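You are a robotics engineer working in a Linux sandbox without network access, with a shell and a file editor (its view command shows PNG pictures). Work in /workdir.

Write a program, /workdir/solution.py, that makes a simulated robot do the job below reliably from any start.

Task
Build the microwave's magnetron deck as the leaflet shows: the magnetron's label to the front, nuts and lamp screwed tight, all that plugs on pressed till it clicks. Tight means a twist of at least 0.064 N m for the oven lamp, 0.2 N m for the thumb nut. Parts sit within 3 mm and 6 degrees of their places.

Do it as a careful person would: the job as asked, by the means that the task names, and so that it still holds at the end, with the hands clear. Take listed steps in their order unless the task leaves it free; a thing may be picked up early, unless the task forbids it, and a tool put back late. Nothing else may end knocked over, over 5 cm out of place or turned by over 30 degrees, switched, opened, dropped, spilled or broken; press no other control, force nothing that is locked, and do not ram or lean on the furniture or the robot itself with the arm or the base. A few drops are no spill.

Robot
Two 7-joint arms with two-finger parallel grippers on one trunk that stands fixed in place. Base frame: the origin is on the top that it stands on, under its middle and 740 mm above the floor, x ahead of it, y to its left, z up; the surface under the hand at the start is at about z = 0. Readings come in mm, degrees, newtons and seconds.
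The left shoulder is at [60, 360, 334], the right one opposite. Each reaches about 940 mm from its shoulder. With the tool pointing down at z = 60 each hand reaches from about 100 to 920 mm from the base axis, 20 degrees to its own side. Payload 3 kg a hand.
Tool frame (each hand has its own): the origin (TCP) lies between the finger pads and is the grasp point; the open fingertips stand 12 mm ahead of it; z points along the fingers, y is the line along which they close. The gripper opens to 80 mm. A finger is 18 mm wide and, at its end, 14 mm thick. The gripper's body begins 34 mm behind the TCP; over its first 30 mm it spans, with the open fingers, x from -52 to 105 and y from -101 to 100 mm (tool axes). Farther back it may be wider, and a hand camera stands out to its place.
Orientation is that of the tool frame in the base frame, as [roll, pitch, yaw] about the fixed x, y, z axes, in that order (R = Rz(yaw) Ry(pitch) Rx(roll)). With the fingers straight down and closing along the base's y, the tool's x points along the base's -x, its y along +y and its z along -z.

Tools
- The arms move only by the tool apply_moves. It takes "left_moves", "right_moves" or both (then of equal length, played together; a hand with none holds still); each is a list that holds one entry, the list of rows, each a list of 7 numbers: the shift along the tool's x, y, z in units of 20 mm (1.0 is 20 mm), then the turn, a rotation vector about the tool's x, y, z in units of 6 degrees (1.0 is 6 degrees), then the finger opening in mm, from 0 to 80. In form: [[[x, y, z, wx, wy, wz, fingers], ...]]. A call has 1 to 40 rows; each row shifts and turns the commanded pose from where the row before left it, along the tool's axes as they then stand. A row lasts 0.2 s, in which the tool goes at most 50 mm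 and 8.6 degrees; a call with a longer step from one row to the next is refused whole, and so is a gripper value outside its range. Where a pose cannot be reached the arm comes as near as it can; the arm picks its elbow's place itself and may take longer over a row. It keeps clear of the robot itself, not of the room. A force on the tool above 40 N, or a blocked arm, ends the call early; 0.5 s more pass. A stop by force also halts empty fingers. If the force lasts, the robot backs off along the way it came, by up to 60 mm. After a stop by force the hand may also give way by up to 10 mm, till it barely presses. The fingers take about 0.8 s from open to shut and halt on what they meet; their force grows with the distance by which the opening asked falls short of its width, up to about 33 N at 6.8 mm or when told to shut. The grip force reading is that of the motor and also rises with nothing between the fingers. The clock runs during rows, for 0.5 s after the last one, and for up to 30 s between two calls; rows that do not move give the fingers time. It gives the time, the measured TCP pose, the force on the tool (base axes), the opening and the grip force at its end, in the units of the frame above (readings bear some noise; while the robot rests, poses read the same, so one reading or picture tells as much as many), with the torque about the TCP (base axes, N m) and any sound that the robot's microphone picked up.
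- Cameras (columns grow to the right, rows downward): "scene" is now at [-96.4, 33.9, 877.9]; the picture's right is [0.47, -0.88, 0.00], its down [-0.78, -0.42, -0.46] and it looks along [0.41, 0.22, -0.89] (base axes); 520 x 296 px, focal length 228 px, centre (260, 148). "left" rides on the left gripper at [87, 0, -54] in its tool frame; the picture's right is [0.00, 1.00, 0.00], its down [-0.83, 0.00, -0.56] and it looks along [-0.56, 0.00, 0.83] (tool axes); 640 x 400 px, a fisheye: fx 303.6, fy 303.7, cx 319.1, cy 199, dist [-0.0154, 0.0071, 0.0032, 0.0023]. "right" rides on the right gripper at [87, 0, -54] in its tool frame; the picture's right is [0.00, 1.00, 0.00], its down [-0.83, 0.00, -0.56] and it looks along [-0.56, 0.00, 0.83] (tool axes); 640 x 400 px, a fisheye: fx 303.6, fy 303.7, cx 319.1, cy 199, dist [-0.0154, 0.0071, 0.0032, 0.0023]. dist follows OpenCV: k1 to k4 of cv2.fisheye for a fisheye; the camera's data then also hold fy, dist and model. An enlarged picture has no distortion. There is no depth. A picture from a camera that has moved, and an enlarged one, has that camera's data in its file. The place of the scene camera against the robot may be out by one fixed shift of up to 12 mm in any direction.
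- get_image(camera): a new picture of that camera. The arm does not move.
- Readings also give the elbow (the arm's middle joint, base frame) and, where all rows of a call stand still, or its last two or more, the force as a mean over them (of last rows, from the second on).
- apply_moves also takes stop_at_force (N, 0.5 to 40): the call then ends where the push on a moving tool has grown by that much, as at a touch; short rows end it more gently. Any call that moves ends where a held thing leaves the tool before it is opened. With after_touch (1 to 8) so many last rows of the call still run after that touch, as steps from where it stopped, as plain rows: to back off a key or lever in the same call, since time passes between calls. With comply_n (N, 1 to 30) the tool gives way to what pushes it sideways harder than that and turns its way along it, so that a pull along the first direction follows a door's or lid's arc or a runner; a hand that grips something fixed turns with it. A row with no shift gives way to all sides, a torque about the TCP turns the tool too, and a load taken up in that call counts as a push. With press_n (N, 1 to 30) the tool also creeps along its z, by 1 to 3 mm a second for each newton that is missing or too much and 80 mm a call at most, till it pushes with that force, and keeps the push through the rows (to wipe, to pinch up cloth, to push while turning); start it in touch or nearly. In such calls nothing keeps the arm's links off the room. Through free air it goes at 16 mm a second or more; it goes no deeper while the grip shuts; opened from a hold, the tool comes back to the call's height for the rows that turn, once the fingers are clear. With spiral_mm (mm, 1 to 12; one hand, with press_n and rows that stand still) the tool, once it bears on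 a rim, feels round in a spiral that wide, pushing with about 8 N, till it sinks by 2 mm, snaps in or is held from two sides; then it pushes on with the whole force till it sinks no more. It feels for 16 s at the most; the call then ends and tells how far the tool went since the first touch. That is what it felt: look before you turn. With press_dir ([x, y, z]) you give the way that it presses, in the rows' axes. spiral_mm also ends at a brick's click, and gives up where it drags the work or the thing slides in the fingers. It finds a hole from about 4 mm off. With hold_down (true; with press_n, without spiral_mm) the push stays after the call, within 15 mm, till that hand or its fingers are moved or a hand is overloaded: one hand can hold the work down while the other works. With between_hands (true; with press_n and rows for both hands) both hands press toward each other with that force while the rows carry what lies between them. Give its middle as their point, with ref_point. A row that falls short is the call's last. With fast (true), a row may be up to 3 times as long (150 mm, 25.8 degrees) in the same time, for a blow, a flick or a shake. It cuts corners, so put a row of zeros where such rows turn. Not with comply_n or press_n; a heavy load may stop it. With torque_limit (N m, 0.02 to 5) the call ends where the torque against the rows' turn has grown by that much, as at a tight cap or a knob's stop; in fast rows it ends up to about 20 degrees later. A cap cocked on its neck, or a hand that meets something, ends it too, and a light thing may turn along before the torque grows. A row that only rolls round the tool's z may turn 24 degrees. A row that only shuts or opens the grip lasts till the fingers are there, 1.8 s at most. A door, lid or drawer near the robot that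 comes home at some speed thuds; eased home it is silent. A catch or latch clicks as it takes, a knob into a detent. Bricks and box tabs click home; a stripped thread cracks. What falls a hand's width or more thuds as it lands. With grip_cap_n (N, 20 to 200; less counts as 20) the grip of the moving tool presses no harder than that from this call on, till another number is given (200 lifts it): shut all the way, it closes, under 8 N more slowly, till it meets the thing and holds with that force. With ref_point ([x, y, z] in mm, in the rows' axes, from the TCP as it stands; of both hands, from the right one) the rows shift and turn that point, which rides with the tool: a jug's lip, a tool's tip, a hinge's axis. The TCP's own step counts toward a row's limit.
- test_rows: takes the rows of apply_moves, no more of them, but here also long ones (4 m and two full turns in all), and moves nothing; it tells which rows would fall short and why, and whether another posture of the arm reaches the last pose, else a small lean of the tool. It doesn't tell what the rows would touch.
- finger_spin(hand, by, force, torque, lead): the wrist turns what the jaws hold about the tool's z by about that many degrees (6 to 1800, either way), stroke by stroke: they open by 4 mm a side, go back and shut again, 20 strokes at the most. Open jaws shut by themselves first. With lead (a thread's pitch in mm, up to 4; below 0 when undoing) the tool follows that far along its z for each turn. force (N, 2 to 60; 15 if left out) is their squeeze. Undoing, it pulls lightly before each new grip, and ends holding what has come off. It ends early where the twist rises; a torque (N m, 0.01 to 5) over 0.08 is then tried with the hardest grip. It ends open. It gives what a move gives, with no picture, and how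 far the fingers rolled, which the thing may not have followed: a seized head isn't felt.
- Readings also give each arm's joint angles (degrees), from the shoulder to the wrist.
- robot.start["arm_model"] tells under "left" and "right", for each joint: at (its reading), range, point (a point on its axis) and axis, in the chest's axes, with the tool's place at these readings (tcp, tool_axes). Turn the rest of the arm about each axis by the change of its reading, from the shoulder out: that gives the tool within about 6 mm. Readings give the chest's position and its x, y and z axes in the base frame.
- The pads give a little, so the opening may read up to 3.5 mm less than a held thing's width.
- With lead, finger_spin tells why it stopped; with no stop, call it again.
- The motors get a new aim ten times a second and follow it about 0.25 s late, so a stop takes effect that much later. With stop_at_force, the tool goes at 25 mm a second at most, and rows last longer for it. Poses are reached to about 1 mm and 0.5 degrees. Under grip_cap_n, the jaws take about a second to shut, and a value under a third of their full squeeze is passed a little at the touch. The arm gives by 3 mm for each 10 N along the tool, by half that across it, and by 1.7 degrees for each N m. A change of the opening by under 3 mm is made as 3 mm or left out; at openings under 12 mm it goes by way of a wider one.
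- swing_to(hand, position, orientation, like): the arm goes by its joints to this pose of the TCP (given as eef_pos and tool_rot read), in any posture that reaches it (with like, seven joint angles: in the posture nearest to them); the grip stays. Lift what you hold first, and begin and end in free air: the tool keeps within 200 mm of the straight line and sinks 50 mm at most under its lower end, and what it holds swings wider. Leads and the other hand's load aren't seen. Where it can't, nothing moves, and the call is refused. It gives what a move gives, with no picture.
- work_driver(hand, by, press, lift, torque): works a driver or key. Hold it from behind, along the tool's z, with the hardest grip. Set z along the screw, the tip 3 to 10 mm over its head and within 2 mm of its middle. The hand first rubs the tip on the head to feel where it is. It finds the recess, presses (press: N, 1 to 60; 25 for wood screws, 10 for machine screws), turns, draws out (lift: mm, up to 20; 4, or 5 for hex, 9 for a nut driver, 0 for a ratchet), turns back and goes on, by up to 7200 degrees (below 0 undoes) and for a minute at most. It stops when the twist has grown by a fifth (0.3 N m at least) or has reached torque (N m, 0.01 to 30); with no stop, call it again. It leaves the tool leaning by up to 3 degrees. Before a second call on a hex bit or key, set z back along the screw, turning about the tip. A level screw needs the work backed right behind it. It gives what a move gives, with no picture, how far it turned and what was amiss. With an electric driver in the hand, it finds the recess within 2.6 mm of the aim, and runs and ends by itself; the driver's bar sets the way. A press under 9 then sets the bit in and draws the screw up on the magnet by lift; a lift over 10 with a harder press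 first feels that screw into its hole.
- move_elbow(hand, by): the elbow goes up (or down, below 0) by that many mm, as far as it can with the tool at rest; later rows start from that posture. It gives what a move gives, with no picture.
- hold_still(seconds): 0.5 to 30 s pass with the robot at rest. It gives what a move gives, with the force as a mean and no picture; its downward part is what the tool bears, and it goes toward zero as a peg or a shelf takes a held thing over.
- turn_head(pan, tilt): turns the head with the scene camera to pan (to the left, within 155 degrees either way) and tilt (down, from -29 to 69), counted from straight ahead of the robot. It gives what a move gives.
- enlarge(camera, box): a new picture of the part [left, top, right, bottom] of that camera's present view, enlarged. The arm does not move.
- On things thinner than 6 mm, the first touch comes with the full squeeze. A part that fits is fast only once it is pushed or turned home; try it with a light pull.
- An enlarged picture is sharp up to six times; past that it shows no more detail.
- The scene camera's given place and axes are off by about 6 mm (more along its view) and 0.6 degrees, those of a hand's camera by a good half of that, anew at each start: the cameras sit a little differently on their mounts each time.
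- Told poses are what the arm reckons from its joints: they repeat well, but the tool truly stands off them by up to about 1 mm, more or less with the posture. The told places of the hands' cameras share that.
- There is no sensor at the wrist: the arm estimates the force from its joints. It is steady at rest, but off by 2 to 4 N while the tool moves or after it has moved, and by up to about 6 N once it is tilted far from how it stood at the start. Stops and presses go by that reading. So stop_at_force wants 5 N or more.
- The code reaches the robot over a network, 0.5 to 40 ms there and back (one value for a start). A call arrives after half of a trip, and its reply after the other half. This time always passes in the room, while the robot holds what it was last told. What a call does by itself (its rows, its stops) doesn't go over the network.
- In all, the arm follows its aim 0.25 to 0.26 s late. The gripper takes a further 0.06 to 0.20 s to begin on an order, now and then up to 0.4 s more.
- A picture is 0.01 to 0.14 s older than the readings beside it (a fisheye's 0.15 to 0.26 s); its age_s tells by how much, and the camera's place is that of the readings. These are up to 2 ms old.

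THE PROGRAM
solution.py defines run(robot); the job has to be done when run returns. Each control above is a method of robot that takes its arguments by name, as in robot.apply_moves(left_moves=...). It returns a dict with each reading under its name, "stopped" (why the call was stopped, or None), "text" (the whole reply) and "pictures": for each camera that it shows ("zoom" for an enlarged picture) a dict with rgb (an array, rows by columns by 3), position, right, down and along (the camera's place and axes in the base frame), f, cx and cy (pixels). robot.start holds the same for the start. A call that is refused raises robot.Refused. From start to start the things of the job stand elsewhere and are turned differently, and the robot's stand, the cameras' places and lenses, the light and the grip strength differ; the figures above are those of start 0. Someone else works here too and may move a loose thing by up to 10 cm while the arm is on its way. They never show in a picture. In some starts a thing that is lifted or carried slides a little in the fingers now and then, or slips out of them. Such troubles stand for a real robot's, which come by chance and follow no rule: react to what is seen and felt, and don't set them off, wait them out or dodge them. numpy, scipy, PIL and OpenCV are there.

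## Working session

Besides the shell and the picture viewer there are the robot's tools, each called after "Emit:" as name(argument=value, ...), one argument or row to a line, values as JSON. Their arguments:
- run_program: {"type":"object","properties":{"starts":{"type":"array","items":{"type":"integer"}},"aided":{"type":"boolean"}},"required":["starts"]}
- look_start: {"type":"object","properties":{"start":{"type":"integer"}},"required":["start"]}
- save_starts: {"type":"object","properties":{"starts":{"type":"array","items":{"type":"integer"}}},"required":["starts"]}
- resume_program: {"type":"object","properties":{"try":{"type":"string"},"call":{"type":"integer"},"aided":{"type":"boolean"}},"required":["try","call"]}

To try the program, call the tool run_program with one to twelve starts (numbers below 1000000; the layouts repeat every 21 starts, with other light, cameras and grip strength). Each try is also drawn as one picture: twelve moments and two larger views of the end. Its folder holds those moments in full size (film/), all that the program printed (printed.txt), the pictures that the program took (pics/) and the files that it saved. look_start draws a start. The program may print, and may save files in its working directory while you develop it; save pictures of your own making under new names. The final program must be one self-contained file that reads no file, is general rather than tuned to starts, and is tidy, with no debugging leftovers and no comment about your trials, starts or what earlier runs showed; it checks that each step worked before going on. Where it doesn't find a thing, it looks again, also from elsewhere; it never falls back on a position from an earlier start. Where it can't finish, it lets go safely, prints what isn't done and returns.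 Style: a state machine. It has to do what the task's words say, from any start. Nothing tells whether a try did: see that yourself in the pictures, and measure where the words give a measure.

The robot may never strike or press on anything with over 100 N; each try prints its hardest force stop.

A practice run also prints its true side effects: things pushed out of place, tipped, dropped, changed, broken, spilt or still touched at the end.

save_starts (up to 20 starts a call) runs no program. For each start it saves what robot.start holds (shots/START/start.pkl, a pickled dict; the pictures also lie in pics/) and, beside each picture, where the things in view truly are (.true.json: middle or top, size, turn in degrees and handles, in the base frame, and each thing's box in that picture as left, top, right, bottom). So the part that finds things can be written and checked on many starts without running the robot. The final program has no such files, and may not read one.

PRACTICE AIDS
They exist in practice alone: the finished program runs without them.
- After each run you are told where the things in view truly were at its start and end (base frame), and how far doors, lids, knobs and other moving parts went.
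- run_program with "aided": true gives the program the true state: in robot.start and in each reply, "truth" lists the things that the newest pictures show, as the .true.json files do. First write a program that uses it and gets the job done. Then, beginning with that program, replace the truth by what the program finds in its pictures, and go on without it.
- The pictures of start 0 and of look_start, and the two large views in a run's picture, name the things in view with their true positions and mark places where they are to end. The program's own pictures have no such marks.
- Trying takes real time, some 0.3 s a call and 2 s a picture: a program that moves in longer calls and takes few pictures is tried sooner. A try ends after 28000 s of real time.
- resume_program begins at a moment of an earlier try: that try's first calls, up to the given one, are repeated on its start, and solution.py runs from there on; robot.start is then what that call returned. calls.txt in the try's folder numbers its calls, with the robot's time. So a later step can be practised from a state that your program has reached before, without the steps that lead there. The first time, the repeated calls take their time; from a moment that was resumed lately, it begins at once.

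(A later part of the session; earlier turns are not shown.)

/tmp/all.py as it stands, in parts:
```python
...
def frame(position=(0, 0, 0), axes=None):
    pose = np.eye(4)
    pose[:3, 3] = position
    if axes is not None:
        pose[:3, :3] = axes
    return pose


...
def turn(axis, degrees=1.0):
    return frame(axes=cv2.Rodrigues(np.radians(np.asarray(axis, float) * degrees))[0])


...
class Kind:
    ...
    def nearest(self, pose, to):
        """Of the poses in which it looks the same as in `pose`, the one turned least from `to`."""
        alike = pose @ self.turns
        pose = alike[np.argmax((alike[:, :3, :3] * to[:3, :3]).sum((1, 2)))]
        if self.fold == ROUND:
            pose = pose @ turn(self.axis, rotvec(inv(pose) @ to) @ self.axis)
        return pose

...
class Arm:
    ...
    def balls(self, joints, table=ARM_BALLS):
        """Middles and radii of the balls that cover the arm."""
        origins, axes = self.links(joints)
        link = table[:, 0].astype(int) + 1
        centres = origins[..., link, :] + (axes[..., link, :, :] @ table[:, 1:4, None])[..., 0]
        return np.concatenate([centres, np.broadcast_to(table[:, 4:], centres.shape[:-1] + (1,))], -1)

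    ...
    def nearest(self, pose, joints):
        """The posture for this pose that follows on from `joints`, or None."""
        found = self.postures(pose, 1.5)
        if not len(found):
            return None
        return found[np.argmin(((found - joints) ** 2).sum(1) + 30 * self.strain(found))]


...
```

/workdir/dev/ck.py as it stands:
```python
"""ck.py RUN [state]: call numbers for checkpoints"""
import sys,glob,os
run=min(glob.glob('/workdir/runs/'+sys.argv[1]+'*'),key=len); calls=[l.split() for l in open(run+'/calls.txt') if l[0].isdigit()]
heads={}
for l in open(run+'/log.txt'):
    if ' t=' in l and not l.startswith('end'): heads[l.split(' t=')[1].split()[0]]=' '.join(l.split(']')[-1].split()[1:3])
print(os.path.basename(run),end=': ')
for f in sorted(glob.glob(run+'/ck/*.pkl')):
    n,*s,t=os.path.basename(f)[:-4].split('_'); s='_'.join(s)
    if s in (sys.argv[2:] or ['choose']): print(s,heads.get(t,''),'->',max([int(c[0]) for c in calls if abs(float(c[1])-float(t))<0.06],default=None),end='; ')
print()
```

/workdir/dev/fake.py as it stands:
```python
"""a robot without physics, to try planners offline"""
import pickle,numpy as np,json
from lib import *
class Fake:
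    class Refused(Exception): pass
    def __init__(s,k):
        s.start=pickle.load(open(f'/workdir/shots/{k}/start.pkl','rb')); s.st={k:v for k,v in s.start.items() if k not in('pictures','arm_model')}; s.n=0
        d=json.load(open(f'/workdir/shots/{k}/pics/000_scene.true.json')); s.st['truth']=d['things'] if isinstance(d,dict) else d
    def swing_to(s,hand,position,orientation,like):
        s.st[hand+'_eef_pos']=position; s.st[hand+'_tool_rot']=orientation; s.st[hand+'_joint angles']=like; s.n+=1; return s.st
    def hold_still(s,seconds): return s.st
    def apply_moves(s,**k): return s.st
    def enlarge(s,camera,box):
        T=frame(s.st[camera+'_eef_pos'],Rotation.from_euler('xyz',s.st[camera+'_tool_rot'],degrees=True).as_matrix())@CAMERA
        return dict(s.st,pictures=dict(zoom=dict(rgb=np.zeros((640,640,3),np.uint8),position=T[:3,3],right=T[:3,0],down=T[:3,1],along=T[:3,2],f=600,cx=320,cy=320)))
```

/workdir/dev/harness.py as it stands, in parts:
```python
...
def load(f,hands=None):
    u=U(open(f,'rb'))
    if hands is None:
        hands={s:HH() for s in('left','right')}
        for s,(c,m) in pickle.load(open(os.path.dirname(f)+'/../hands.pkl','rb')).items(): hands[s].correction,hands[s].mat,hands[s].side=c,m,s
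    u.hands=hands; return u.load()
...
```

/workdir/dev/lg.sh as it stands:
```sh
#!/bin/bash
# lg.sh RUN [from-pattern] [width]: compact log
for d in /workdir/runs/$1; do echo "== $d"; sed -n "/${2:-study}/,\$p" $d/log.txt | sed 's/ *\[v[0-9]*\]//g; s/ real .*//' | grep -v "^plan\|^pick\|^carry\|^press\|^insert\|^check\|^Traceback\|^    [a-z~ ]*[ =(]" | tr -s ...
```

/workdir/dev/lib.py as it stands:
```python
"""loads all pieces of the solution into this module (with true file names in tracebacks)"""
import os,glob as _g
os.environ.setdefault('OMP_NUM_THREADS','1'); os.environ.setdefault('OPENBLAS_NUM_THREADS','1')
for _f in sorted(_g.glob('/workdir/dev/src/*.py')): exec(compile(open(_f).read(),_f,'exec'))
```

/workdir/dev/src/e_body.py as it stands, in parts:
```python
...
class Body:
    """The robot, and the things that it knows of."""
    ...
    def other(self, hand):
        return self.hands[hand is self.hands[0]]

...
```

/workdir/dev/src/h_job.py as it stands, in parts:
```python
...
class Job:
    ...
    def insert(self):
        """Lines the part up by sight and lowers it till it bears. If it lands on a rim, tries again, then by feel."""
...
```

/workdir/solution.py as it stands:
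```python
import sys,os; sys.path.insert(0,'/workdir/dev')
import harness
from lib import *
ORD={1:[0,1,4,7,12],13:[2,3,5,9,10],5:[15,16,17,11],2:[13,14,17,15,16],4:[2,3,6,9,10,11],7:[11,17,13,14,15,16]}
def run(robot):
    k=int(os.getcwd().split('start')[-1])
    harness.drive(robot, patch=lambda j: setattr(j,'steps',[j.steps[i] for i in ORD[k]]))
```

```bash
cd /workdir/dev; grep -n -i "stopp\|force on\|blocked\|REFUSED" ../runs/020_start1/texts.txt | grep -v "stop_at_force" | cut -c1-330 | head; tail -n 45 ../runs/020_start1/texts.txt | head -12 | cut -c1-250; ./lg.sh '020_start5' study 400; ./lg.sh '020_start7' study 300
```

```text
133:233.90 apply_moves {'grip_cap_n': 200} | stops so far: 1, the hardest at 48 N / stopped in row 1 (left hand): the force on the tool passed its limit at 48 N (the readings are from after the stop); the commanded pose is now the measured one
571:REFUSED swing_to {'hand': 'left', 'position': [427.07698361656355, 713.4834743566219, 146.44178620255352], 'orientation': [154.86373475058363, 13.991396949025706, -167.17353772032044], 'like': [-13.139204460746939, 11.464563110830587, -35.21559895242714, 142.54363425041578, -67.80180258686276, 7.4693034081070095, 35.70376995
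572:REFUSED apply_moves {'left_moves': [[[-0.734889604276313, 0.1291643064576789, 0.02790981142294626, -0.2416507339475841, -0.1779069891430721, 0.16819521377487504, 0.0], [-0.7318294927025818, 0.1411600831534031, 0.04499478463727513, -0.241650733947584, -0.17790698914307201, 0.16819521377487534, 0.0], [-0.7282418955594039, 0.15
1277.00 enlarge {'camera': 'left', 'box': [261, 107, 371, 217]} | 5.56 times; it has an f, cx and cy of its own
1280.90 swing_to {'hand': 'left'} | stops so far: 1, the hardest at 48 N
1283.50 swing_to {'hand': 'left'} | stops so far: 1, the hardest at 48 N
1284.50 hold_still {'seconds': 0.5} | stops so far: 1, the hardest at 48 N
1284.50 enlarge {'camera': 'left', 'box': [263, 104, 377, 218]} | 5.35 times; it has an f, cx and cy of its own
1287.50 swing_to {'hand': 'left'} | stops so far: 1, the hardest at 48 N
1289.70 swing_to {'hand': 'left'} | stops so far: 1, the hardest at 48 N
1290.80 apply_moves {} | stops so far: 1, the hardest at 48 N
1291.80 hold_still {'seconds': 0.5} | stops so far: 1, the hardest at 48 N
1291.80 enlarge {'camera': 'left', 'box': [206, 79, 430, 303]} | 2.56 times; it has an f, cx and cy of its own
1291.80 test_rows {} | every row is in reach
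1293.70 apply_moves {'stop_at_force': 10} | stops so far: 1, the hardest at 48 N
== /workdir/runs/020_start5
study 0 capacitor t=102.70
 study 0.50 [1.8 0.6] [ 448. -418. 46.] [-0. -0. 1.]
 TRUE [ 448. -417. 45.] yaw 23.0 tilt 0 mine [-0.1 -0.5 0.5] yaw 23
 plan 4.5 right lean 0 width 31.5 direct True open 46 46 way 2 2
 part 0.68 share 1.00 [-0.8 0.7 -1.2] [1.6 0.2]
 part 0.52 share 1.00 [-0.1 0.4 0.3] [0.6 0.1]
 gripped 31.9 of 31.5 [0.5 0.2]
 in hand 0.54 (0.54, next 0.41) [-0.2 -0.2 -0.9] [ 0.5 -0.3 -0.1] base 0.72 0.72 [-0.7 -0.1 0.2] [ 0.07 0.06 -0.05]
 in hand 0.50 (0.50, next 0.40) [ 0.2 -0. 0.2] [-0. -0.1 0.1] base 0.74 0.74 [-0.6 -0. 0. ] [ 0.11 0.09 -0.04]
 off [ 0. 0.5 24.5] [0.1 0. 0.4] down to 0.6 [-1.4 -0.4 1.6]
 pressed to 0.5 [-3.1 -3.8 17.4] False
 pressed to 0.6 [-5. -7.2 30.9] False
 check 0.54 share 0.83 base 0.77 0.77 [-0.9 -0.1 -0.1] [ 0.13 0.07 -0.04]
 verdict [-1.6 0.5 0.2] [-0.1 0.8 -0.3] False
 TRUE [ 373. -114. 57.] yaw -90.0 tilt 0 mine [-0.2 -0.9 -0.4] yaw -90
 at [ 372.4 -115.5 198.6] [ 1. -0.5 -0.9]
SETBACK the capacitor does not sit right
recover 0 capacitor t=196.10
study 0 capacitor t=196.10
 study 0.54 [1.7 0.4] [ 372. -114. 58.] [-0.01 -0.01 1. ]
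 base 0.64 0.64 [-1. 0.5 0.3] [ 0.03 -0.13 -0.01]
 verdict [-1.7 -0.4 1. ] [-0.6 0.7 -0.5] False
 TRUE [ 373. -114. 57.] yaw -90.0 tilt 0 mine [-1. 0. 0.8] yaw -90
 plan 1.9 left lean 0 width 31.5 direct True open 46 46 way 2 2
 part 0.66 share 0.83 [ 2.6 -2.4 -2.2] [4.2 1.4]
 part 0.51 share 0.80 [ 0.4 -0.4 0.6] [0.9 0.3]
 gripped 31.9 of 31.5 [0.8 0.1]
 in hand 0.51 (0.51, next 0.39) [ 1.7 0.4 -1.1] [ 0.7 -0.1 -0. ] base 0.74 0.74 [ 0.9 -0. 0.5] [ 0.07 -0.05 -0.02]
 in hand 0.52 (0.52, next 0.43) [ 0.1 -0.1 -0.4] [-0.1 -0.1 -0.3] base 0.78 0.78 [ 0.8 -0.1 0.5] [ 0.08 -0.05 -0.02]
 off [ 0. 0.3 25.1] [-0. 0.2 0.1] down to 1.1 [0.5 0.8 2.1]
 pressed to 0.9 [-4.1 7.6 20.8] False
 pressed to 0.7 [-5.4 8. 27.1] False
 check 0.59 share 0.83 base 0.80 0.80 [ 0.9 -0. 0.4] [ 0.1 -0.06 0.02]
 verdict [-0.8 0.6 0.3] [-0. 0.9 0.1] False
 TRUE [ 374. -116. 57.] yaw -90.0 tilt 0 mine [0.5 0.4 0.2] yaw -90
 at [ 373.1 -115.9 198.1] [-0.9 1. 1. ]
SETBACK the capacitor does not sit right
recover 0 capacitor t=274.00
study 0 capacitor t=274.00
 study 0.50 [0.7 1.2] [ 374. -116. 58.] [ 0. -0. 1.]
 base 0.73 0.73 [ 0.5 -0.3 -0.1] [ 0.03 -0. 0. ]
 verdict [0.4 0.8 1.1] [-0.1 -0.2 0.4] False
 TRUE [ 374. -116. 57.] yaw -90.0 tilt 0 mine [ 0.4 -0.2 0.6] yaw -90
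 plan 2.9 left lean 18 width 31.5 direct True open 46 46 way 2 2
 part 0.65 share 0.84 [-0.1 -0. -0.2] [0.2 0.1]
 part 0.58 share 0.83 [ 0.4 0.3 -0.1] [0.5 0.3]
 gripped 31.9 of 31.5 [0.7 0.3]
 in hand 0.53 (0.53, next 0.43) [ 0.8 0.3 -0.1] [ 0.8 -0.4 0.2] base 0.74 0.74 [1. 0. 0.6] [ 0.01 -0.11 0.04]
 in hand 0.48 (0.48, next 0.45) [-0.1 0.5 -0.1] [ 0.1 0.5 -0.1] base 0.75 0.75 [1. 0.1 0.6] [ 0.09 -0.14 0.04]
 off [ 0.5 0.2 24.9] [ 0.2 0.3 -0.1] down to 0.6 [0.4 1.2 1.5]
 pressed to 0.5 [-3.5 8.5 19.4] False
 pressed to 0.3 [-4.8 11.5 26.8] False
 check 0.57 share 0.84 base 0.74 0.75 [0.9 0.2 0.6] [ 0.1 -0.07 0.06]
 verdict [-0.5 0.5 0.5] [-0. 0.6 0.1] False
 TRUE [ 374. -116. 57.] yaw -90.0 tilt 0 mine [0.4 0.5 0.6] yaw -90
 at [ 374.2 -115.8 197.5] [ 1.7 -0.2 0.1]
SETBACK the capacitor does not sit right
recover 0 capacitor t=335.30
study 0 capacitor t=335.30
 study 0.53 [1.4 1.1] [ 374. -117. 57.] [-0. -0. 1.]
 base 0.61 0.61 [ 0.1 -0.2 -0.2] [ 0. -0.08 -0.01]
 verdict [0.9 0.9 0.8] [-0.1 0.1 -0.8] False
 TRUE [ 374. -116. 57.] yaw -90.0 tilt 0 mine [ 0.1 -0.8 0.1] yaw -91
 plan 2.4 left lean -18 width 31.5 direct True open 46 46 way 2 2
 part 0.57 share 0.82 [0.5 0.4 0.2] [0.7 0.3]
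 part 0.63 share 0.77 [-0.2 0.2 -0. ] [0.3 0.1]
 gripped 31.9 of 31.5 [0.8 0.4]
 in hand 0.54 (0.54, next 0.31) [ 1.3 0.3 -0.9] [ 0.6 -0.9 -0.1] base 0.79 0.79 [ 1. -0.2 0.2] [ 0.05 -0.04 0.03]
 in hand 0.56 (0.56, next 0.44) [ 0. -0. -0.2] [-0.1 -0.4 -0. ] base 0.80 0.80 [ 1. -0.3 0.3] [ 0.05 -0.07 0.03]
 off [-0.2 -0.4 24.8] [ 0.3 -0.2 -0.1] down to 1.2 [-1.3 -2.2 6.8]
 pressed to 1.2 [-3.1 0.7 14.5] False
 pressed to 1.0 [-5.9 5.1 27.5] False
 check 0.55 share 0.82 base 0.82 0.82 [ 0.8 -0.3 0.5] [ 0.02 -0.08 -0.02]
 verdict [-1.7 0.5 0.7] [-0.1 1.2 -0.1] False
 TRUE [ 373. -115. 57.] yaw -90.0 tilt 0 mine [ 1.4 -0.2 0.6] yaw -90
 at [ 373.1 -115. 198.1] [-0.8 0.4 -0.3]
SETBACK the capacitor does not sit right
recover 0 capacitor t=398.60
study 0 capacitor t=398.60
 study 0.46 [0.6 1.4] [ 374. -116. 58.] [ 0. -0. 1.]
 base 0.70 0.70 [ 0.3 -0.6 -0. ] [ 0.04 -0.01 -0.06]
 verdict [-0.5 0.7 1.4] [-0.2 -0.1 -0.3] False
 TRUE [ 373. -115. 57.] yaw -90.0 tilt 0 mine [ 1.2 -0.7 0.9] yaw -90
 plan 6.0 right lean -18 width 31.5 direct True open 46 46 way 2 2
 part 0.60 share 0.82 [-2.2 -0.1 0.2] [2.2 0.5]
 part 0.51 share 0.79 [-0.2 0.1 -0.2] [0.3 0.1]
 gripped 31.9 of 31.5 [0.2 0.4]
 in hand 0.55 (0.55, next 0.20) [-0.8 1.3 0.1] [ 1.2 -0.6 2.6] base 0.41 0.60 [-1.6 1.3 -0.1] [-0.13 -0.04 -0.06]
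 in hand 0.52 (0.52, next 0.41) [-0.1 0.1 -0. ] [-0.1 0.4 -0.5] base 0.36 0.62 [-1.7 1.3 -0.1] [-0.11 -0.09 -0.06]
 off [ 0.1 0.1 25.3] [-0. 0.4 0. ] down to 1.4 [-0.6 -1.4 0.9]
 pressed to 1.2 [-2.2 -3.9 17.1] False
 pressed to 1.1 [-4.5 -5. 29.8] False
 check 0.52 share 0.82 base 0.56 0.56 [-1.5 1. 0.1] [-0.12 -0.09 -0.07]
 verdict [2.2 0.1 0.8] [ 0. -1.1 1.9] False
 TRUE [ 373. -115. 57.] yaw -88.0 tilt 0 mine [-1.4 -0.9 0.4] yaw -88
 at [ 374.6 -115.8 199.1] [ 0. -0.1 0.9]
SETBACK the capacitor does not sit right
Giving up: the capacitor does not sit right
give_up 0 capacitor t=474.70
report 0 capacitor t=485.80
Not done: capacitor, boot, lamp, duct
end t=485.80
== /workdir/runs/020_start7
study 0 duct t=98.30
 study 0.56 [0.5 0.3] [415. 573. 49.] [-0. 0. 1.]
 TRUE [416. 573. 50.] yaw -124.0 tilt 0 mine [-0.7 -0.1 0. ] yaw 56
 plan 5.5 left lean 0 width 16 direct True open 30 30 way 2 2
 part 0.60 share 1.00 [ 0.3 -0.4 -0.4] [0.7 0. ]
 part 0.56 share 1.00 [-0.2 0.4 -0.2] [0.5 0. ]
 gripped 15.0 of 16.0 [0.7 0.4]
 in hand 0.64 (0.64, next 0.23) [-0.8 0.3 -0.2] [0. 0. 0.1] base 0.76 0.76 [ 0.7 -0. -0.1] [-0.07 0.01 0.13]
 in hand 0.69 (0.69, next 0.24) [ 0.1 0.3 -0.2] [ 0. 0.1 -0.1] base 0.76 0.77 [ 0.9 -0.1 -0.1] [-0.05 0.05 0.06]
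 off [-0.4 -0.3 17.4] [0.2 0.1 0.1] down to -0.1 [-0.6 -0.7 0.3]
 check 0.65 share 0.84 base 0.70 0.70 [ 1. -0.2 -0. ] [0. 0. 0.01]
 verdict [-0.2 -0. -0.2] [-0. -0.1 -0.3] False
 TRUE [255. 72. 62.] yaw 83.0 tilt 0 mine [-0.5 -0.2 -0.1] yaw -97
study 1 lamp t=179.10
 study 0.45 [0.6 1.6] [453. 391. 35.] [-0.01 -0.01 1. ]
 plan 4.5 right lean -18 width 25 direct True open 39 39 way 2 2
 part 0.63 share 1.00 [-1. 0. 1.3] [1.6 1. ]
 part 0.44 share 1.00 [-0.2 0.2 -0.4] [0.4 0.2]
 gripped 23.4 of 25.0 [0.4 0.3]
 in hand 0.38 (0.38, next 0.26) [-0.5 0.3 -0.1] [-0. -0.8 -0.1] base 0.70 0.70 [-0.6 0.4 1.1] [ 0.15 -0.06 0.04]
 in hand 0.43 (0.43, next 0.34) [ 0.9 0.4 -0.3] [ 0.8 0.2 -0.4] base 0.66 0.66 [-0.7 0.7 0.8] [ 0.02 -0.08 0.04]
 off [ 0. -0.3 18.9] [-0.2 0.1 0.1] down to 9.2 [ 0.2 -4.8 1.7]
 pressed to 9.2 [ -0.9 -11.8 12.9] False
 check 0.56 share 0.84 base 0.71 0.72 [-0.8 0.8 0.6] [ 0.01 -0.08 0.03]
 verdict [0.7 0.2 8.7] [ 0.4 -1.2 0. ] False
screw 1 lamp t=264.90
 stroke 6.4 right lean 0 span 75.0 open 34 way 3
 base 0.73 0.73 [-0.8 0.6 0.3] [0.04 0. 0.06]
 at [253.9 240.4 136.9] [-1. -0.5 0.3]
SETBACK right hand would fall short: row 3 (row 3: the arm would meet the robot's body; short by 29.0 mm and 0.0 degrees; no clear posture reaches the last pose from here; it does with the tool turned by [-8.0, 13.0, 0.0] degrees about the base axes)
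recover 1 lamp t=268.70
study 1 lamp t=268.70
 study 0.75 [1.5 0.4] [224. 248. 53.] [0.01 0. 1. ]
 base 0.71 0.71 [-0.5 0.4 0.4] [ 0.07 -0.08 0.03]
 verdict [ 0.5 -0.1 9.6] [ 0.1 -0.4 -0. ] False
screw 1 lamp t=282.00
 stroke 10.0 right lean -18 span 45.0 open 34 way 2
 base 0.76 0.77 [-0.7 0.7 0.6] [ 0.06 -0.02 0.06]
 base 0.74 0.74 [-0.8 0.7 0.6] [ 0.03 -0.02 0.05]
 at [224.1 248. 55.6] [-0.5 -0.7 0.9]
SETBACK right hand would fall short: row 6, 7 (row 6: the arm would meet the robot's body; short by 0.0 mm and 3.0 degrees; no clear posture reaches the last pose from here; it does with the tool turned by [-4.0, 14.0, 3.0] degrees about the base axes)
recover 1 lamp t=305.40
study 1 lamp t=308.90
 study 0.71 [0.9 0.1] [224. 249. 53.] [ 0. -0. 1.]
 base 0.50 0.50 [-0.4 0.5 0.3] [-0.05 -0.04 0.11]
 verdict [-0.3 -0. 9.4] [-0.1 -0. -0. ] False
screw 1 lamp t=324.80
 stroke 10.1 right lean 18 span 45.0 open 34 way 2
 base 0.39 0.42 [-0.3 0.6 0.8] [0.03 0.01 0.06]
 base 0.37 0.38 [-0.1 0.4 0.2] [-0.09 -0.05 0.05]
 at [224.7 247.8 55.1] [-0.4 -0.6 0.3]
SETBACK right hand would fall short: row 6, 7 (row 6: the arm would meet the robot's body; short by 0.0 mm and 3.0 degrees; no clear posture reaches the last pose from here; it does with the tool turned by [7.0, 12.0, 5.0] degrees about the base axes)
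recover 1 lamp t=363.00
study 1 lamp t=366.40
 study 0.72 [0.8 0.4] [224. 248. 53.] [0.01 0. 1. ]
 base 0.66 0.66 [-0.5 0.4 0.6] [ 0.08 -0.05 0.06]
 verdict [0.2 0.1 9.4] [ 0.1 -0.4 -0. ] False
screw 1 lamp t=382.40
 stroke 10.3 right lean 0 span 75.0 open 34 way 3
 base 0.74 0.74 [-0.5 1. 0.4] [ 0.04 -0. 0.03]
 at [253.5 240.1 140.4] [-0.3 -1.2 0.5]
SETBACK right hand would fall short: row 3 (row 3: the arm would meet the robot's body; short by 29.0 mm and 0.0 degrees; no clear posture reaches the last pose from here; it does with the tool turned by [-8.0, 13.0, 0.0] degrees about the base axes)
recover 1 lamp t=417.60
study 1 lamp t=417.60
 study 0.74 [1.1 0.2] [224. 248. 53.] [ 0. -0. 1.]
 base 0.70 0.70 [-0.5 0.4 0.4] [ 0.07 -0.09 0.02]
 verdict [ 0.5 -0.2 9.8] [-0.2 -0.2 -0. ] False
screw 1 lamp t=430.80
 stroke 11.5 right lean -24 span 60.0 open 34 way 2
 base 0.79 0.79 [-0.9 1.1 0.4] [0.01 0.01 0.07]
 base 0.73 0.73 [-1. 1. 0.5] [0.02 0.01 0.06]
 at [223.3 248.6 55.2] [-0.4 -0.4 2.3]
SETBACK right hand would fall short: row 9 (row 9: the arm would meet the robot's body; short by 0.0 mm and 7.0 degrees; no clear posture reaches the last pose from here; it does with the tool turned by [-4.0, 14.0, 4.0] degrees about the base axes)
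Giving up: right hand would fall short: row 9 (row 9: the arm would meet the robot's body; short by 0.0 mm and 7.0 degrees; no clear posture reaches the last pose from here; it does with the tool turned by [-4.0, 14.0, 4.0] degrees about the base axes)
give_up 1 lamp t=472.30
report 1 lamp t=484.60
Not done: lamp, relay, fuse, capacitor, boot
end t=484.60
```

```bash
cd /workdir/dev; ./lg.sh '020_start2' study 300 | grep -v "^ part\|TRUE.*xx\|^recover"
```

```text
== /workdir/runs/020_start2
study 0 relay t=99.60
 study 0.77 [1.6 1.4] [ 507. -314. 13.] [ 0. -1. -0.]
 TRUE [ 507. -313. 14.] yaw -155.0 tilt 90 mine [-0. -0.9 -0.2] yaw 25
 plan 21.4 right lean 135 width 30 direct False open 44 44 way 2 2
 gripped 29.5 of 30.0 [0.6 0. ]
set_down 0 relay t=163.70
 in hand 0.66 (0.66, next 0.53) [-0.7 0.9 -0.4] [ 0.3 -0.3 0.2]study 0 relay t=181.00
 study 0.79 [1.2 0.4] [ 552. -560. 14.] [ 0. -1. 0.]
 TRUE [ 551. -561. 14.] yaw -45.0 tilt 90 mine [ 0.5 1.1 -0.2] yaw 135
 plan 8.6 right lean -39 width 30 direct True open 44 44 way 2 2
 gripped 29.5 of 30.0 [0.5 0.4]
 in hand 0.43 (0.43, next 0.39) [-1. -0.6 0.1] [-0.1 -0.2 -0.6] base 0.73 0.73 [-0.8 1.1 0.7] [-0.03 -0.03 -0.01]
 in hand 0.67 (0.67, next 0.53) [-0.6 0. 0.4] [ 0.2 -0.7 0.5] base 0.61 0.67 [-1.1 1. 0.3] [-0.07 0.13 -0.06]
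 off [-0.2 0.1 10.9] [0.1 0. 0.2] down to 6.5 [-1.1 -0.5 -2.2]
 pressed to 0.6 [-3.4 -1.5 17.3] True
 check 0.73 share 1.00 base 0.61 0.61 [-0.5 1.2 0.6] [ 0.02 -0.11 -0.06]
 verdict [ 0.1 1.1 -0.2] [ 0.8 -0.2 0.4] True
study 1 fuse t=232.30
 study 0.70 [1.6 0.2] [455. -99. 22.] [-0. 0.16 0.99]
 TRUE [ 456. -100. 21.] yaw -86.0 tilt 9 mine [-0.7 0.6 0.8] 
 plan 5.6 left lean 0 width 10 direct True open 24 24 way 2 2
 gripped 8.5 of 10.0 [0.7 0.1]
 in hand 0.65 (0.65, next 0.52) [ 0.1 0.4 -0.4] [-0.8 0.2 0.1] base 0.81 0.82 [1.2 0. 0. ] [ 0.01 -0.03 0.05]
 in hand 0.76 (0.76, next 0.61) [ 0.5 -0. -0.1] [ 0.1 0.3 -0.1] base 0.81 0.81 [1.2 0.1 0.1] [ 0.01 -0.02 0.04]
 off [-0.1 0.4 8.8] [0. 0.3 0.2] down to 0.7 [-2.9 1.1 6.3]
 check 0.70 share 0.98 base 0.79 0.79 [1.2 0. 0.1] [-0. -0.04 0.02]
 verdict [1.3 0. 0.8] [-0. -0.2 -0. ] True
 TRUE [ 203. -120. 26.] yaw -87.0 tilt 9 mine [-0.6 0.8 -0.5] 
study 2 lamp t=290.80
 study 0.74 [2. 2.7] [491. 393. 21.] [-1. 0.04 -0.05]
 plan 9.7 left lean 58 width 25 direct True open 39 39 way 2 2
 gripped 23.0 of 25.0 [0.2 0.2]
 in hand 0.64 (0.64, next 0.49) [ 0.9 -0.2 0.3] [ 0.3 1.5 -0.1] base 0.86 0.88 [ 0.2 0.1 -0.4] [-0.03 -0.02 -0.01]
 in hand 0.81 (0.81, next 0.63) [0.1 0.1 0.1] [-0.2 -0.1 0.2] base 0.84 0.86 [ 0.3 0.2 -0.2] [-0.01 -0.02 -0. ]
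 off [ 0.5 -0. 19.7] [-0.1 0.2 -0. ] down to 9.6 [ 1.3 -1.2 -2.2]
 pressed to 9.6 [ 0.3 -0.3 13.1] False
 check 0.72 share 1.00 base 0.82 0.83 [ 0.6 0.4 -0.4] [-0.02 -0.01 -0.02]
 verdict [-0.3 -0.2 10.2] [-0.5 0.4 -0. ] False
screw 2 lamp t=348.40
 stroke 10.1 right lean -7 span 45.0 open 34 way 2
 base 0.77 0.78 [0.2 1.3 0.6] [ 0.06 0. -0.05]
 base 0.77 0.77 [0.1 1.6 0.4] [-0.02 0.01 -0.06]
 at [201.7 237.7 55.4] [ 0.9 -0.6 0. ]
SETBACK right hand would fall short: row 7 (row 7: the arm would meet the robot's body; short by 0.0 mm and 5.0 degrees; no clear posture reaches the last pose from here; it does with the tool turned by [4.0, 14.0, 2.0] degrees about the base axes)
study 2 lamp t=375.80
 study 0.70 [1.1 0.3] [201. 237. 53.] [-0. 0. 1.]
 base 0.57 0.57 [0.1 0.6 0.5] [-0.01 -0.07 -0.05]
 verdict [-0.4 0.6 9.6] [ 0.1 0.3 -0. ] False
screw 2 lamp t=388.30
 stroke 11.2 right lean 18 span 45.0 open 34 way 2
 base 0.43 0.47 [ 0.5 0.3 -2.4] [-0.21 -0.09 -0.07]
 base 0.34 0.38 [0.7 1. 0.2] [ 0.03 -0.04 -0.09]
 -0.01 -0.13 -0.05 -0.22 0.02 -0.02 0.05 -0.10 -0.04 -0.12 0.01 -0.14 0.02 -0.08 0.07 -0.04 0.00 0.00 -0.08 -0.04 -0.01 -0.11 0.06 0.05 0.03 0.13 0.07
 check 0.57 share 1.00 base 0.36 0.39 [ 0.7 0.7 -0.4] [-0.05 -0.09 -0.27]
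 verdict [-0.6 -0.4 1.2] [-0.6 0.7 -0. ] True
study 3 capacitor t=567.20
 study 0.48 [0.7 0.4] [ 430. -325. 45.] [ 0. -0. 1.]
 TRUE [ 431. -325. 45.] yaw -67.0 tilt 0 mine [-0.6 0.1 0.2] yaw -67
 plan 2.4 left lean 0 width 31.5 direct True open 46 46 way 2 2
 gripped 31.8 of 31.5 [0.7 0.2]
 in hand 0.51 (0.51, next 0.44) [ 0.1 0.5 -0.2] [ 0.2 -0.2 0.3] base 0.72 0.72 [1.1 0. 0.4] [ 0.06 -0.04 -0.05]
 in hand 0.52 (0.52, next 0.43) [ 0.1 -0.1 -0. ] [ 0.1 -0.2 -0.5] base 0.75 0.75 [1. 0.1 0.4] [ 0.08 -0.04 -0.04]
 off [-0.3 -0.2 24.5] [ 0.2 -0. 0.1] down to 1.0 [-2.1 -1.1 0.5]
 pressed to 0.9 [-6. 7.2 20.4] False
 pressed to 0.6 [-7.1 9.6 27.9] False
 check 0.59 share 0.83 base 0.78 0.78 [1.1 0. 0.4] [ 0.12 -0.06 0.01]
 verdict [-0.9 0.2 0.4] [ 0. 0.8 -0.3] False
 TRUE [ 329. -113. 57.] yaw -88.0 tilt 0 mine [0.5 0.5 0.2] yaw -87
 at [ 327.8 -112.5 197.7] [-1.4 -2.1 -0.3]
SETBACK the capacitor does not sit right
study 3 capacitor t=641.40
 study 0.56 [1.2 0.6] [ 329. -113. 56.] [-0.02 0.01 1. ]
 base 0.59 0.59 [ 0.4 -0.3 0.2] [ 0.1 -0.1 -0.01]
 verdict [-1.3 0.8 -0.5] [ 0.4 1.1 -0.2] False
 TRUE [ 329. -113. 57.] yaw -88.0 tilt 0 mine [ 0.1 0.3 -0.9] yaw -87
 plan 3.9 right lean 0 width 31.5 direct True open 46 46 way 2 2
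 gripped 32.0 of 31.5 [0.5 0.6]
 in hand 0.46 (0.46, next 0.38) [-0. 0.6 -0.1] [ 0.4 -1.1 0.5] base 0.67 0.67 [ 0.3 1.3 -0.3] [-0.18 -0.05 0.04]
 in hand 0.40 (0.40, next 0.35) [-0.2 0.4 0.1] [-0.2 -0.3 0.3] base 0.64 0.64 [ 0.1 1.6 -0.2] [-0.19 -0.1 0.06]
 off [-0. 1. 24.8] [-0.2 -0.2 0.3] down to 1.2 [-0.3 -1.5 -0.7]
 pressed to 0.9 [-2.5 -6.9 16.9] False
 pressed to 0.8 [-4.9 -9. 27.7] False
 check 0.53 share 0.82 base 0.44 0.56 [0.1 1.4 0. ] [-0.41 -0.07 0.02]
 verdict [1.6 0.5 0.6] [ 0.1 -1. 0.5] False
 TRUE [ 329. -112. 57.] yaw -86.0 tilt 0 mine [-0.1 0.1 0. ] yaw -87
 at [ 328.8 -112.7 197.5] [-0.5 -1.4 -1.7]
SETBACK the capacitor does not sit right
study 3 capacitor t=710.10
 study 0.50 [0.6 1.1] [ 329. -112. 58.] [ 0.01 -0.01 1. ]
 base 0.56 0.56 [-0. 0.7 0.1] [ 0.01 -0.08 0.07]
 verdict [0.1 0.1 1.1] [-0.4 -0.4 0.5] False
 TRUE [ 329. -112. 57.] yaw -86.0 tilt 0 mine [-0.4 0.1 0.5] yaw -87
 plan 2.9 left lean 18 width 31.5 direct True open 46 46 way 2 2
 gripped 31.8 of 31.5 [0.7 0.3]
 in hand 0.49 (0.49, next 0.45) [-0.2 0.5 -0.3] [-0.2 0. -0.1] base 0.75 0.75 [1.1 0.2 0.7] [ 0.01 -0.02 0.01]
 in hand 0.50 (0.50, next 0.33) [-0.3 -0.1 0.1] [ 0.1 -0.1 -0. ] base 0.75 0.75 [1.1 0.1 0.6] [ 0.13 -0.03 -0.01]
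 off [-0.1 -0.1 25.6] [0.1 0.3 0.2] down to 0.4 [-2. 1.9 3.4]
 pressed to 0.4 [-4.5 6.6 18.6] False
 pressed to 0.3 [-6.7 11.2 29.3] False
 check 0.56 share 0.84 base 0.73 0.73 [0.9 0.1 0.5] [ 0.07 -0.08 0.02]
 verdict [-0.8 -0.1 0.2] [ 0.1 1. -0.3] False
 TRUE [ 329. -113. 57.] yaw -88.0 tilt 0 mine [0.1 0.3 0.1] yaw -87
 at [ 328.2 -113.2 198. ] [-1.9 -1.5 0.3]
SETBACK the capacitor does not sit right
study 3 capacitor t=778.70
 study 0.52 [1.1 1.7] [ 328. -114. 57.] [ 0. -0.01 1. ]
 base 0.63 0.64 [0.7 0.1 0.3] [-0.07 0.16 -0.01]
 verdict [ 0.9 -1.2 0.1] [-0.6 -0.1 -0.9] False
 TRUE [ 329. -113. 57.] yaw -88.0 tilt 0 mine [-0.5 -0.5 -0.2] yaw -88
 plan 2.7 left lean -18 width 31.5 direct True open 46 46 way 2 2
 gripped 31.8 of 31.5 [0.1 0.3]
 in hand 0.53 (0.53, next 0.33) [ 0.4 0.5 -0.4] [ 0.3 -0.7 0.5] base 0.77 0.77 [1.1 0.2 0.2] [ 0.05 -0.01 0.01]
 in hand 0.60 (0.60, next 0.48) [-0.3 -0. -0.1] [-0.1 -0.4 -0.3] base 0.78 0.78 [1.2 0.1 0.3] [ 0.07 -0.03 -0.01]
 off [-0.9 -0.7 25.3] [-0.2 -0.3 -0.1] down to 1.6 [-0.8 -1.8 0.6]
 pressed to 1.4 [-3.5 0.6 16.9] False
 pressed to 1.3 [-5.7 2.9 27.6] False
 check 0.57 share 0.82 base 0.80 0.80 [1.2 0.2 0.3] [ 0.05 -0.09 0. ]
 verdict [-1.8 0.5 0.7] [-0. 1.1 0.3] False
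 TRUE [ 330. -112. 57.] yaw -87.0 tilt 0 mine [-0.1 0.3 0.4] yaw -87
 at [ 327.5 -112.6 198. ] [-0.7 -1.2 -0.7]
SETBACK the capacitor does not sit right
study 3 capacitor t=842.10
 study 0.48 [1.1 1.2] [ 330. -113. 57.] [-0. 0.01 1. ]
 base 0.65 0.66 [ 1.2 -0.1 0.2] [ 0.04 0.07 -0.01]
 verdict [-0.1 0.7 0.8] [ 0.4 0.1 -0.1] False
 TRUE [ 330. -112. 57.] yaw -87.0 tilt 0 mine [-0.1 -0.9 0.3] yaw -87
 plan 3.4 right lean 18 width 31.5 direct True open 46 46 way 2 2
 gripped 31.8 of 31.5 [0.3 0.3]
 in hand 0.48 (0.48, next 0.38) [-0.2 0.6 0.1] [0.1 0. 0.3] base 0.69 0.69 [ 0.4 0.9 -0. ] [-0.1 -0.1 -0.01]
 in hand 0.46 (0.46, next 0.39) [ 0. -0.2 0.1] [-0. -0.2 0. ] base 0.68 0.68 [0.5 1.1 0.1] [-0.16 -0.12 0.04]
 off [-1.1 -0.2 24.9] [ 0. -0.1 0.4] down to 0.7 [-1.5 -2. 0.4]
 pressed to 0.6 [-5.1 -7. 17.4] False
 pressed to 0.5 [-3.9 -9. 26.7] False
 check 0.53 share 0.84 base 0.60 0.60 [ 0.3 1.3 -0.1] [-0.11 -0.12 0.02]
 verdict [ 1.6 -0.2 0.6] [ 0. -1.3 0.5] False
 TRUE [ 329. -112. 57.] yaw -87.0 tilt 0 mine [-0.7 -0.1 -0.2] yaw -87
 at [ 328.2 -111.7 197.7] [-0.2 -1.7 -1.1]
SETBACK the capacitor does not sit right
Giving up: the capacitor does not sit right
give_up 3 capacitor t=910.70
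report 3 capacitor t=917.70
Not done: capacitor, boot
end t=917.70
```

```bash
cd /workdir/dev; python3 ck.py 020_start1 screw; python3 ck.py 020_start7 screw; sed -n 126,136p ../runs/020_start1/texts.txt | cut -c1-200; cat > /tmp/g.py <<'E'
import sys; sys.path.insert(0,'/workdir/dev')
from harness import *
from fake import Fake
np.set_printoptions(suppress=True,linewidth=200,precision=1)
b=Body(Fake(7))
for f in sorted(glob.glob('/workdir/runs/020_start[72]/ck/*recover*'))[:6]:
    s=load(f,{h.side:h for h in b.hands}); j=s['job']; st=j['goal']
    if j['step'].kind is not LAMP: continue
    arm=st.hand.arm; other=b.other(st.hand).arm.balls(PARKED); tool=j['target']@j['grip'].tool; ax=frame(j['target'][:3,3]); q=st.inner
    print(f[-40:],st.inner,[w[:3,3] for w in st.way])
    def g(T,q):
        q=arm.nearest(T,q); B=arm.balls(q); d=np.linalg.norm(B[:,None,:3]-other[:,:3],axis=2)-B[:,3:]-other[:,3]; i,k=np.unravel_index(d.argmin(),d.shape); return q,'%.0f(%d,%d)'%(d.min(),i,k)
    out=[]
    for w in st.way: out.append(g(w@tool,q)[1])
    out.append('|')
    for a in np.arange(0,76,7.5): q,t=g(ax@turn(Z,-a)@inv(ax)@tool,q); out.append(t)
    print('  ',*out)
E
python3 /tmp/g.py; ls /workdir/runs/019_start3; head -c 1500 /workdir/runs/019_start3/solution.py
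```

```text
020_start1: screw 3 nut -> 240; screw 3 nut -> 357; screw 3 nut -> 471; 
020_start7: screw 1 lamp -> 156; screw 1 lamp -> 168; screw 1 lamp -> 190; screw 1 lamp -> 213; screw 1 lamp -> 226; 
226.40 apply_moves {'stop_at_force': 10} | 
228.70 apply_moves {'stop_at_force': 10} | 
229.70 hold_still {'seconds': 0.5} | 
229.70 enlarge {'camera': 'left', 'box': [263, 187, 373, 297]} | 5.54 times; it has an f, cx and cy of its own
229.70 test_rows {} | every row is in reach
230.50 apply_moves {'stop_at_force': 10} | 
232.60 apply_moves {'stop_at_force': 10} | 
233.90 apply_moves {'grip_cap_n': 200} | stops so far: 1, the hardest at 48 N / stopped in row 1 (left hand): the force on the tool passed its limit at 48 N (the readings are from after the stop); the
235.80 apply_moves {'stop_at_force': 20} | stops so far: 1, the hardest at 48 N
242.90 apply_moves {} | stops so far: 1, the hardest at 48 N
244.30 swing_to {'hand': 'left'} | stops so far: 1, the hardest at 48 N
uns/020_start2/ck/032_recover_372.30.pkl [ 48.2  38.8  26.8 115.2 -24.8  26.8 -29. ] [array([ 0.,  0., 82.]), array([ 0.,  0., 22.])]
   49(24,6) 53(23,6) | 57(23,6) 55(23,6) 53(23,6) 49(39,3) 39(39,3) 30(39,3) 21(39,3) 14(39,3) 8(39,3) 5(39,3) 3(39,3)
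uns/020_start7/ck/020_recover_268.70.pkl [ 53.5  40.4  21.9 107.4 -23.8  36.7  15. ] [array([29. , -7.8, 82. ]), array([ 0., -0., 52.]), array([ 0., -0., 22.])]
   36(40,5) 18(26,5) 27(26,5) | 22(39,3) 18(39,3) 15(39,3) 15(39,3) 17(39,3) 21(39,3) 27(39,3) 33(21,6) 30(21,6) 27(21,6) 25(21,6)
calls.txt
film
film.png
pics
printed.txt
probe.pkl
solution.py
import sys,os,pickle,re; sys.path.insert(0,'/workdir/dev')
from lib import *
def row(a,b):
    c=inv(a)@b; return [*(c[:3,3]/20).tolist(),*(rotvec(c)/6).tolist(),80.0]
def run(robot):
    j=Job(robot); b=j.body; j.rise(); out=[]
    for h in b.hands:
        b.travel(h,np.array([0,-10,0,110,0,60,-45.])) if h.side=='left' else None
        if h.side=='right':
            ps=h.arm.postures(shift(350,200,350)@DOWN); b.travel(h,ps[np.argmin(h.arm.strain(ps))])
        for y,lean,yaw in itertools.product((345,390),(-16,0,16),range(0,360,30)):
            R=turn(Z,yaw)@DOWN@turn(Y,lean); poses=[h.pose,shift(330,y,200)@R]+[shift(x,y,64)@R for x in range(330,120,-6)]
            r=robot.test_rows(**{h.side+'_moves':[[row(p,q) for p,q in zip(poses,poses[1:])]]})
            out.append((h.side,y,lean,yaw,r['text'].split('\ntruth')[0],h.joints.copy(),b.other(h).joints.copy()))
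    pickle.dump(out,open('probe.pkl','wb'))
```

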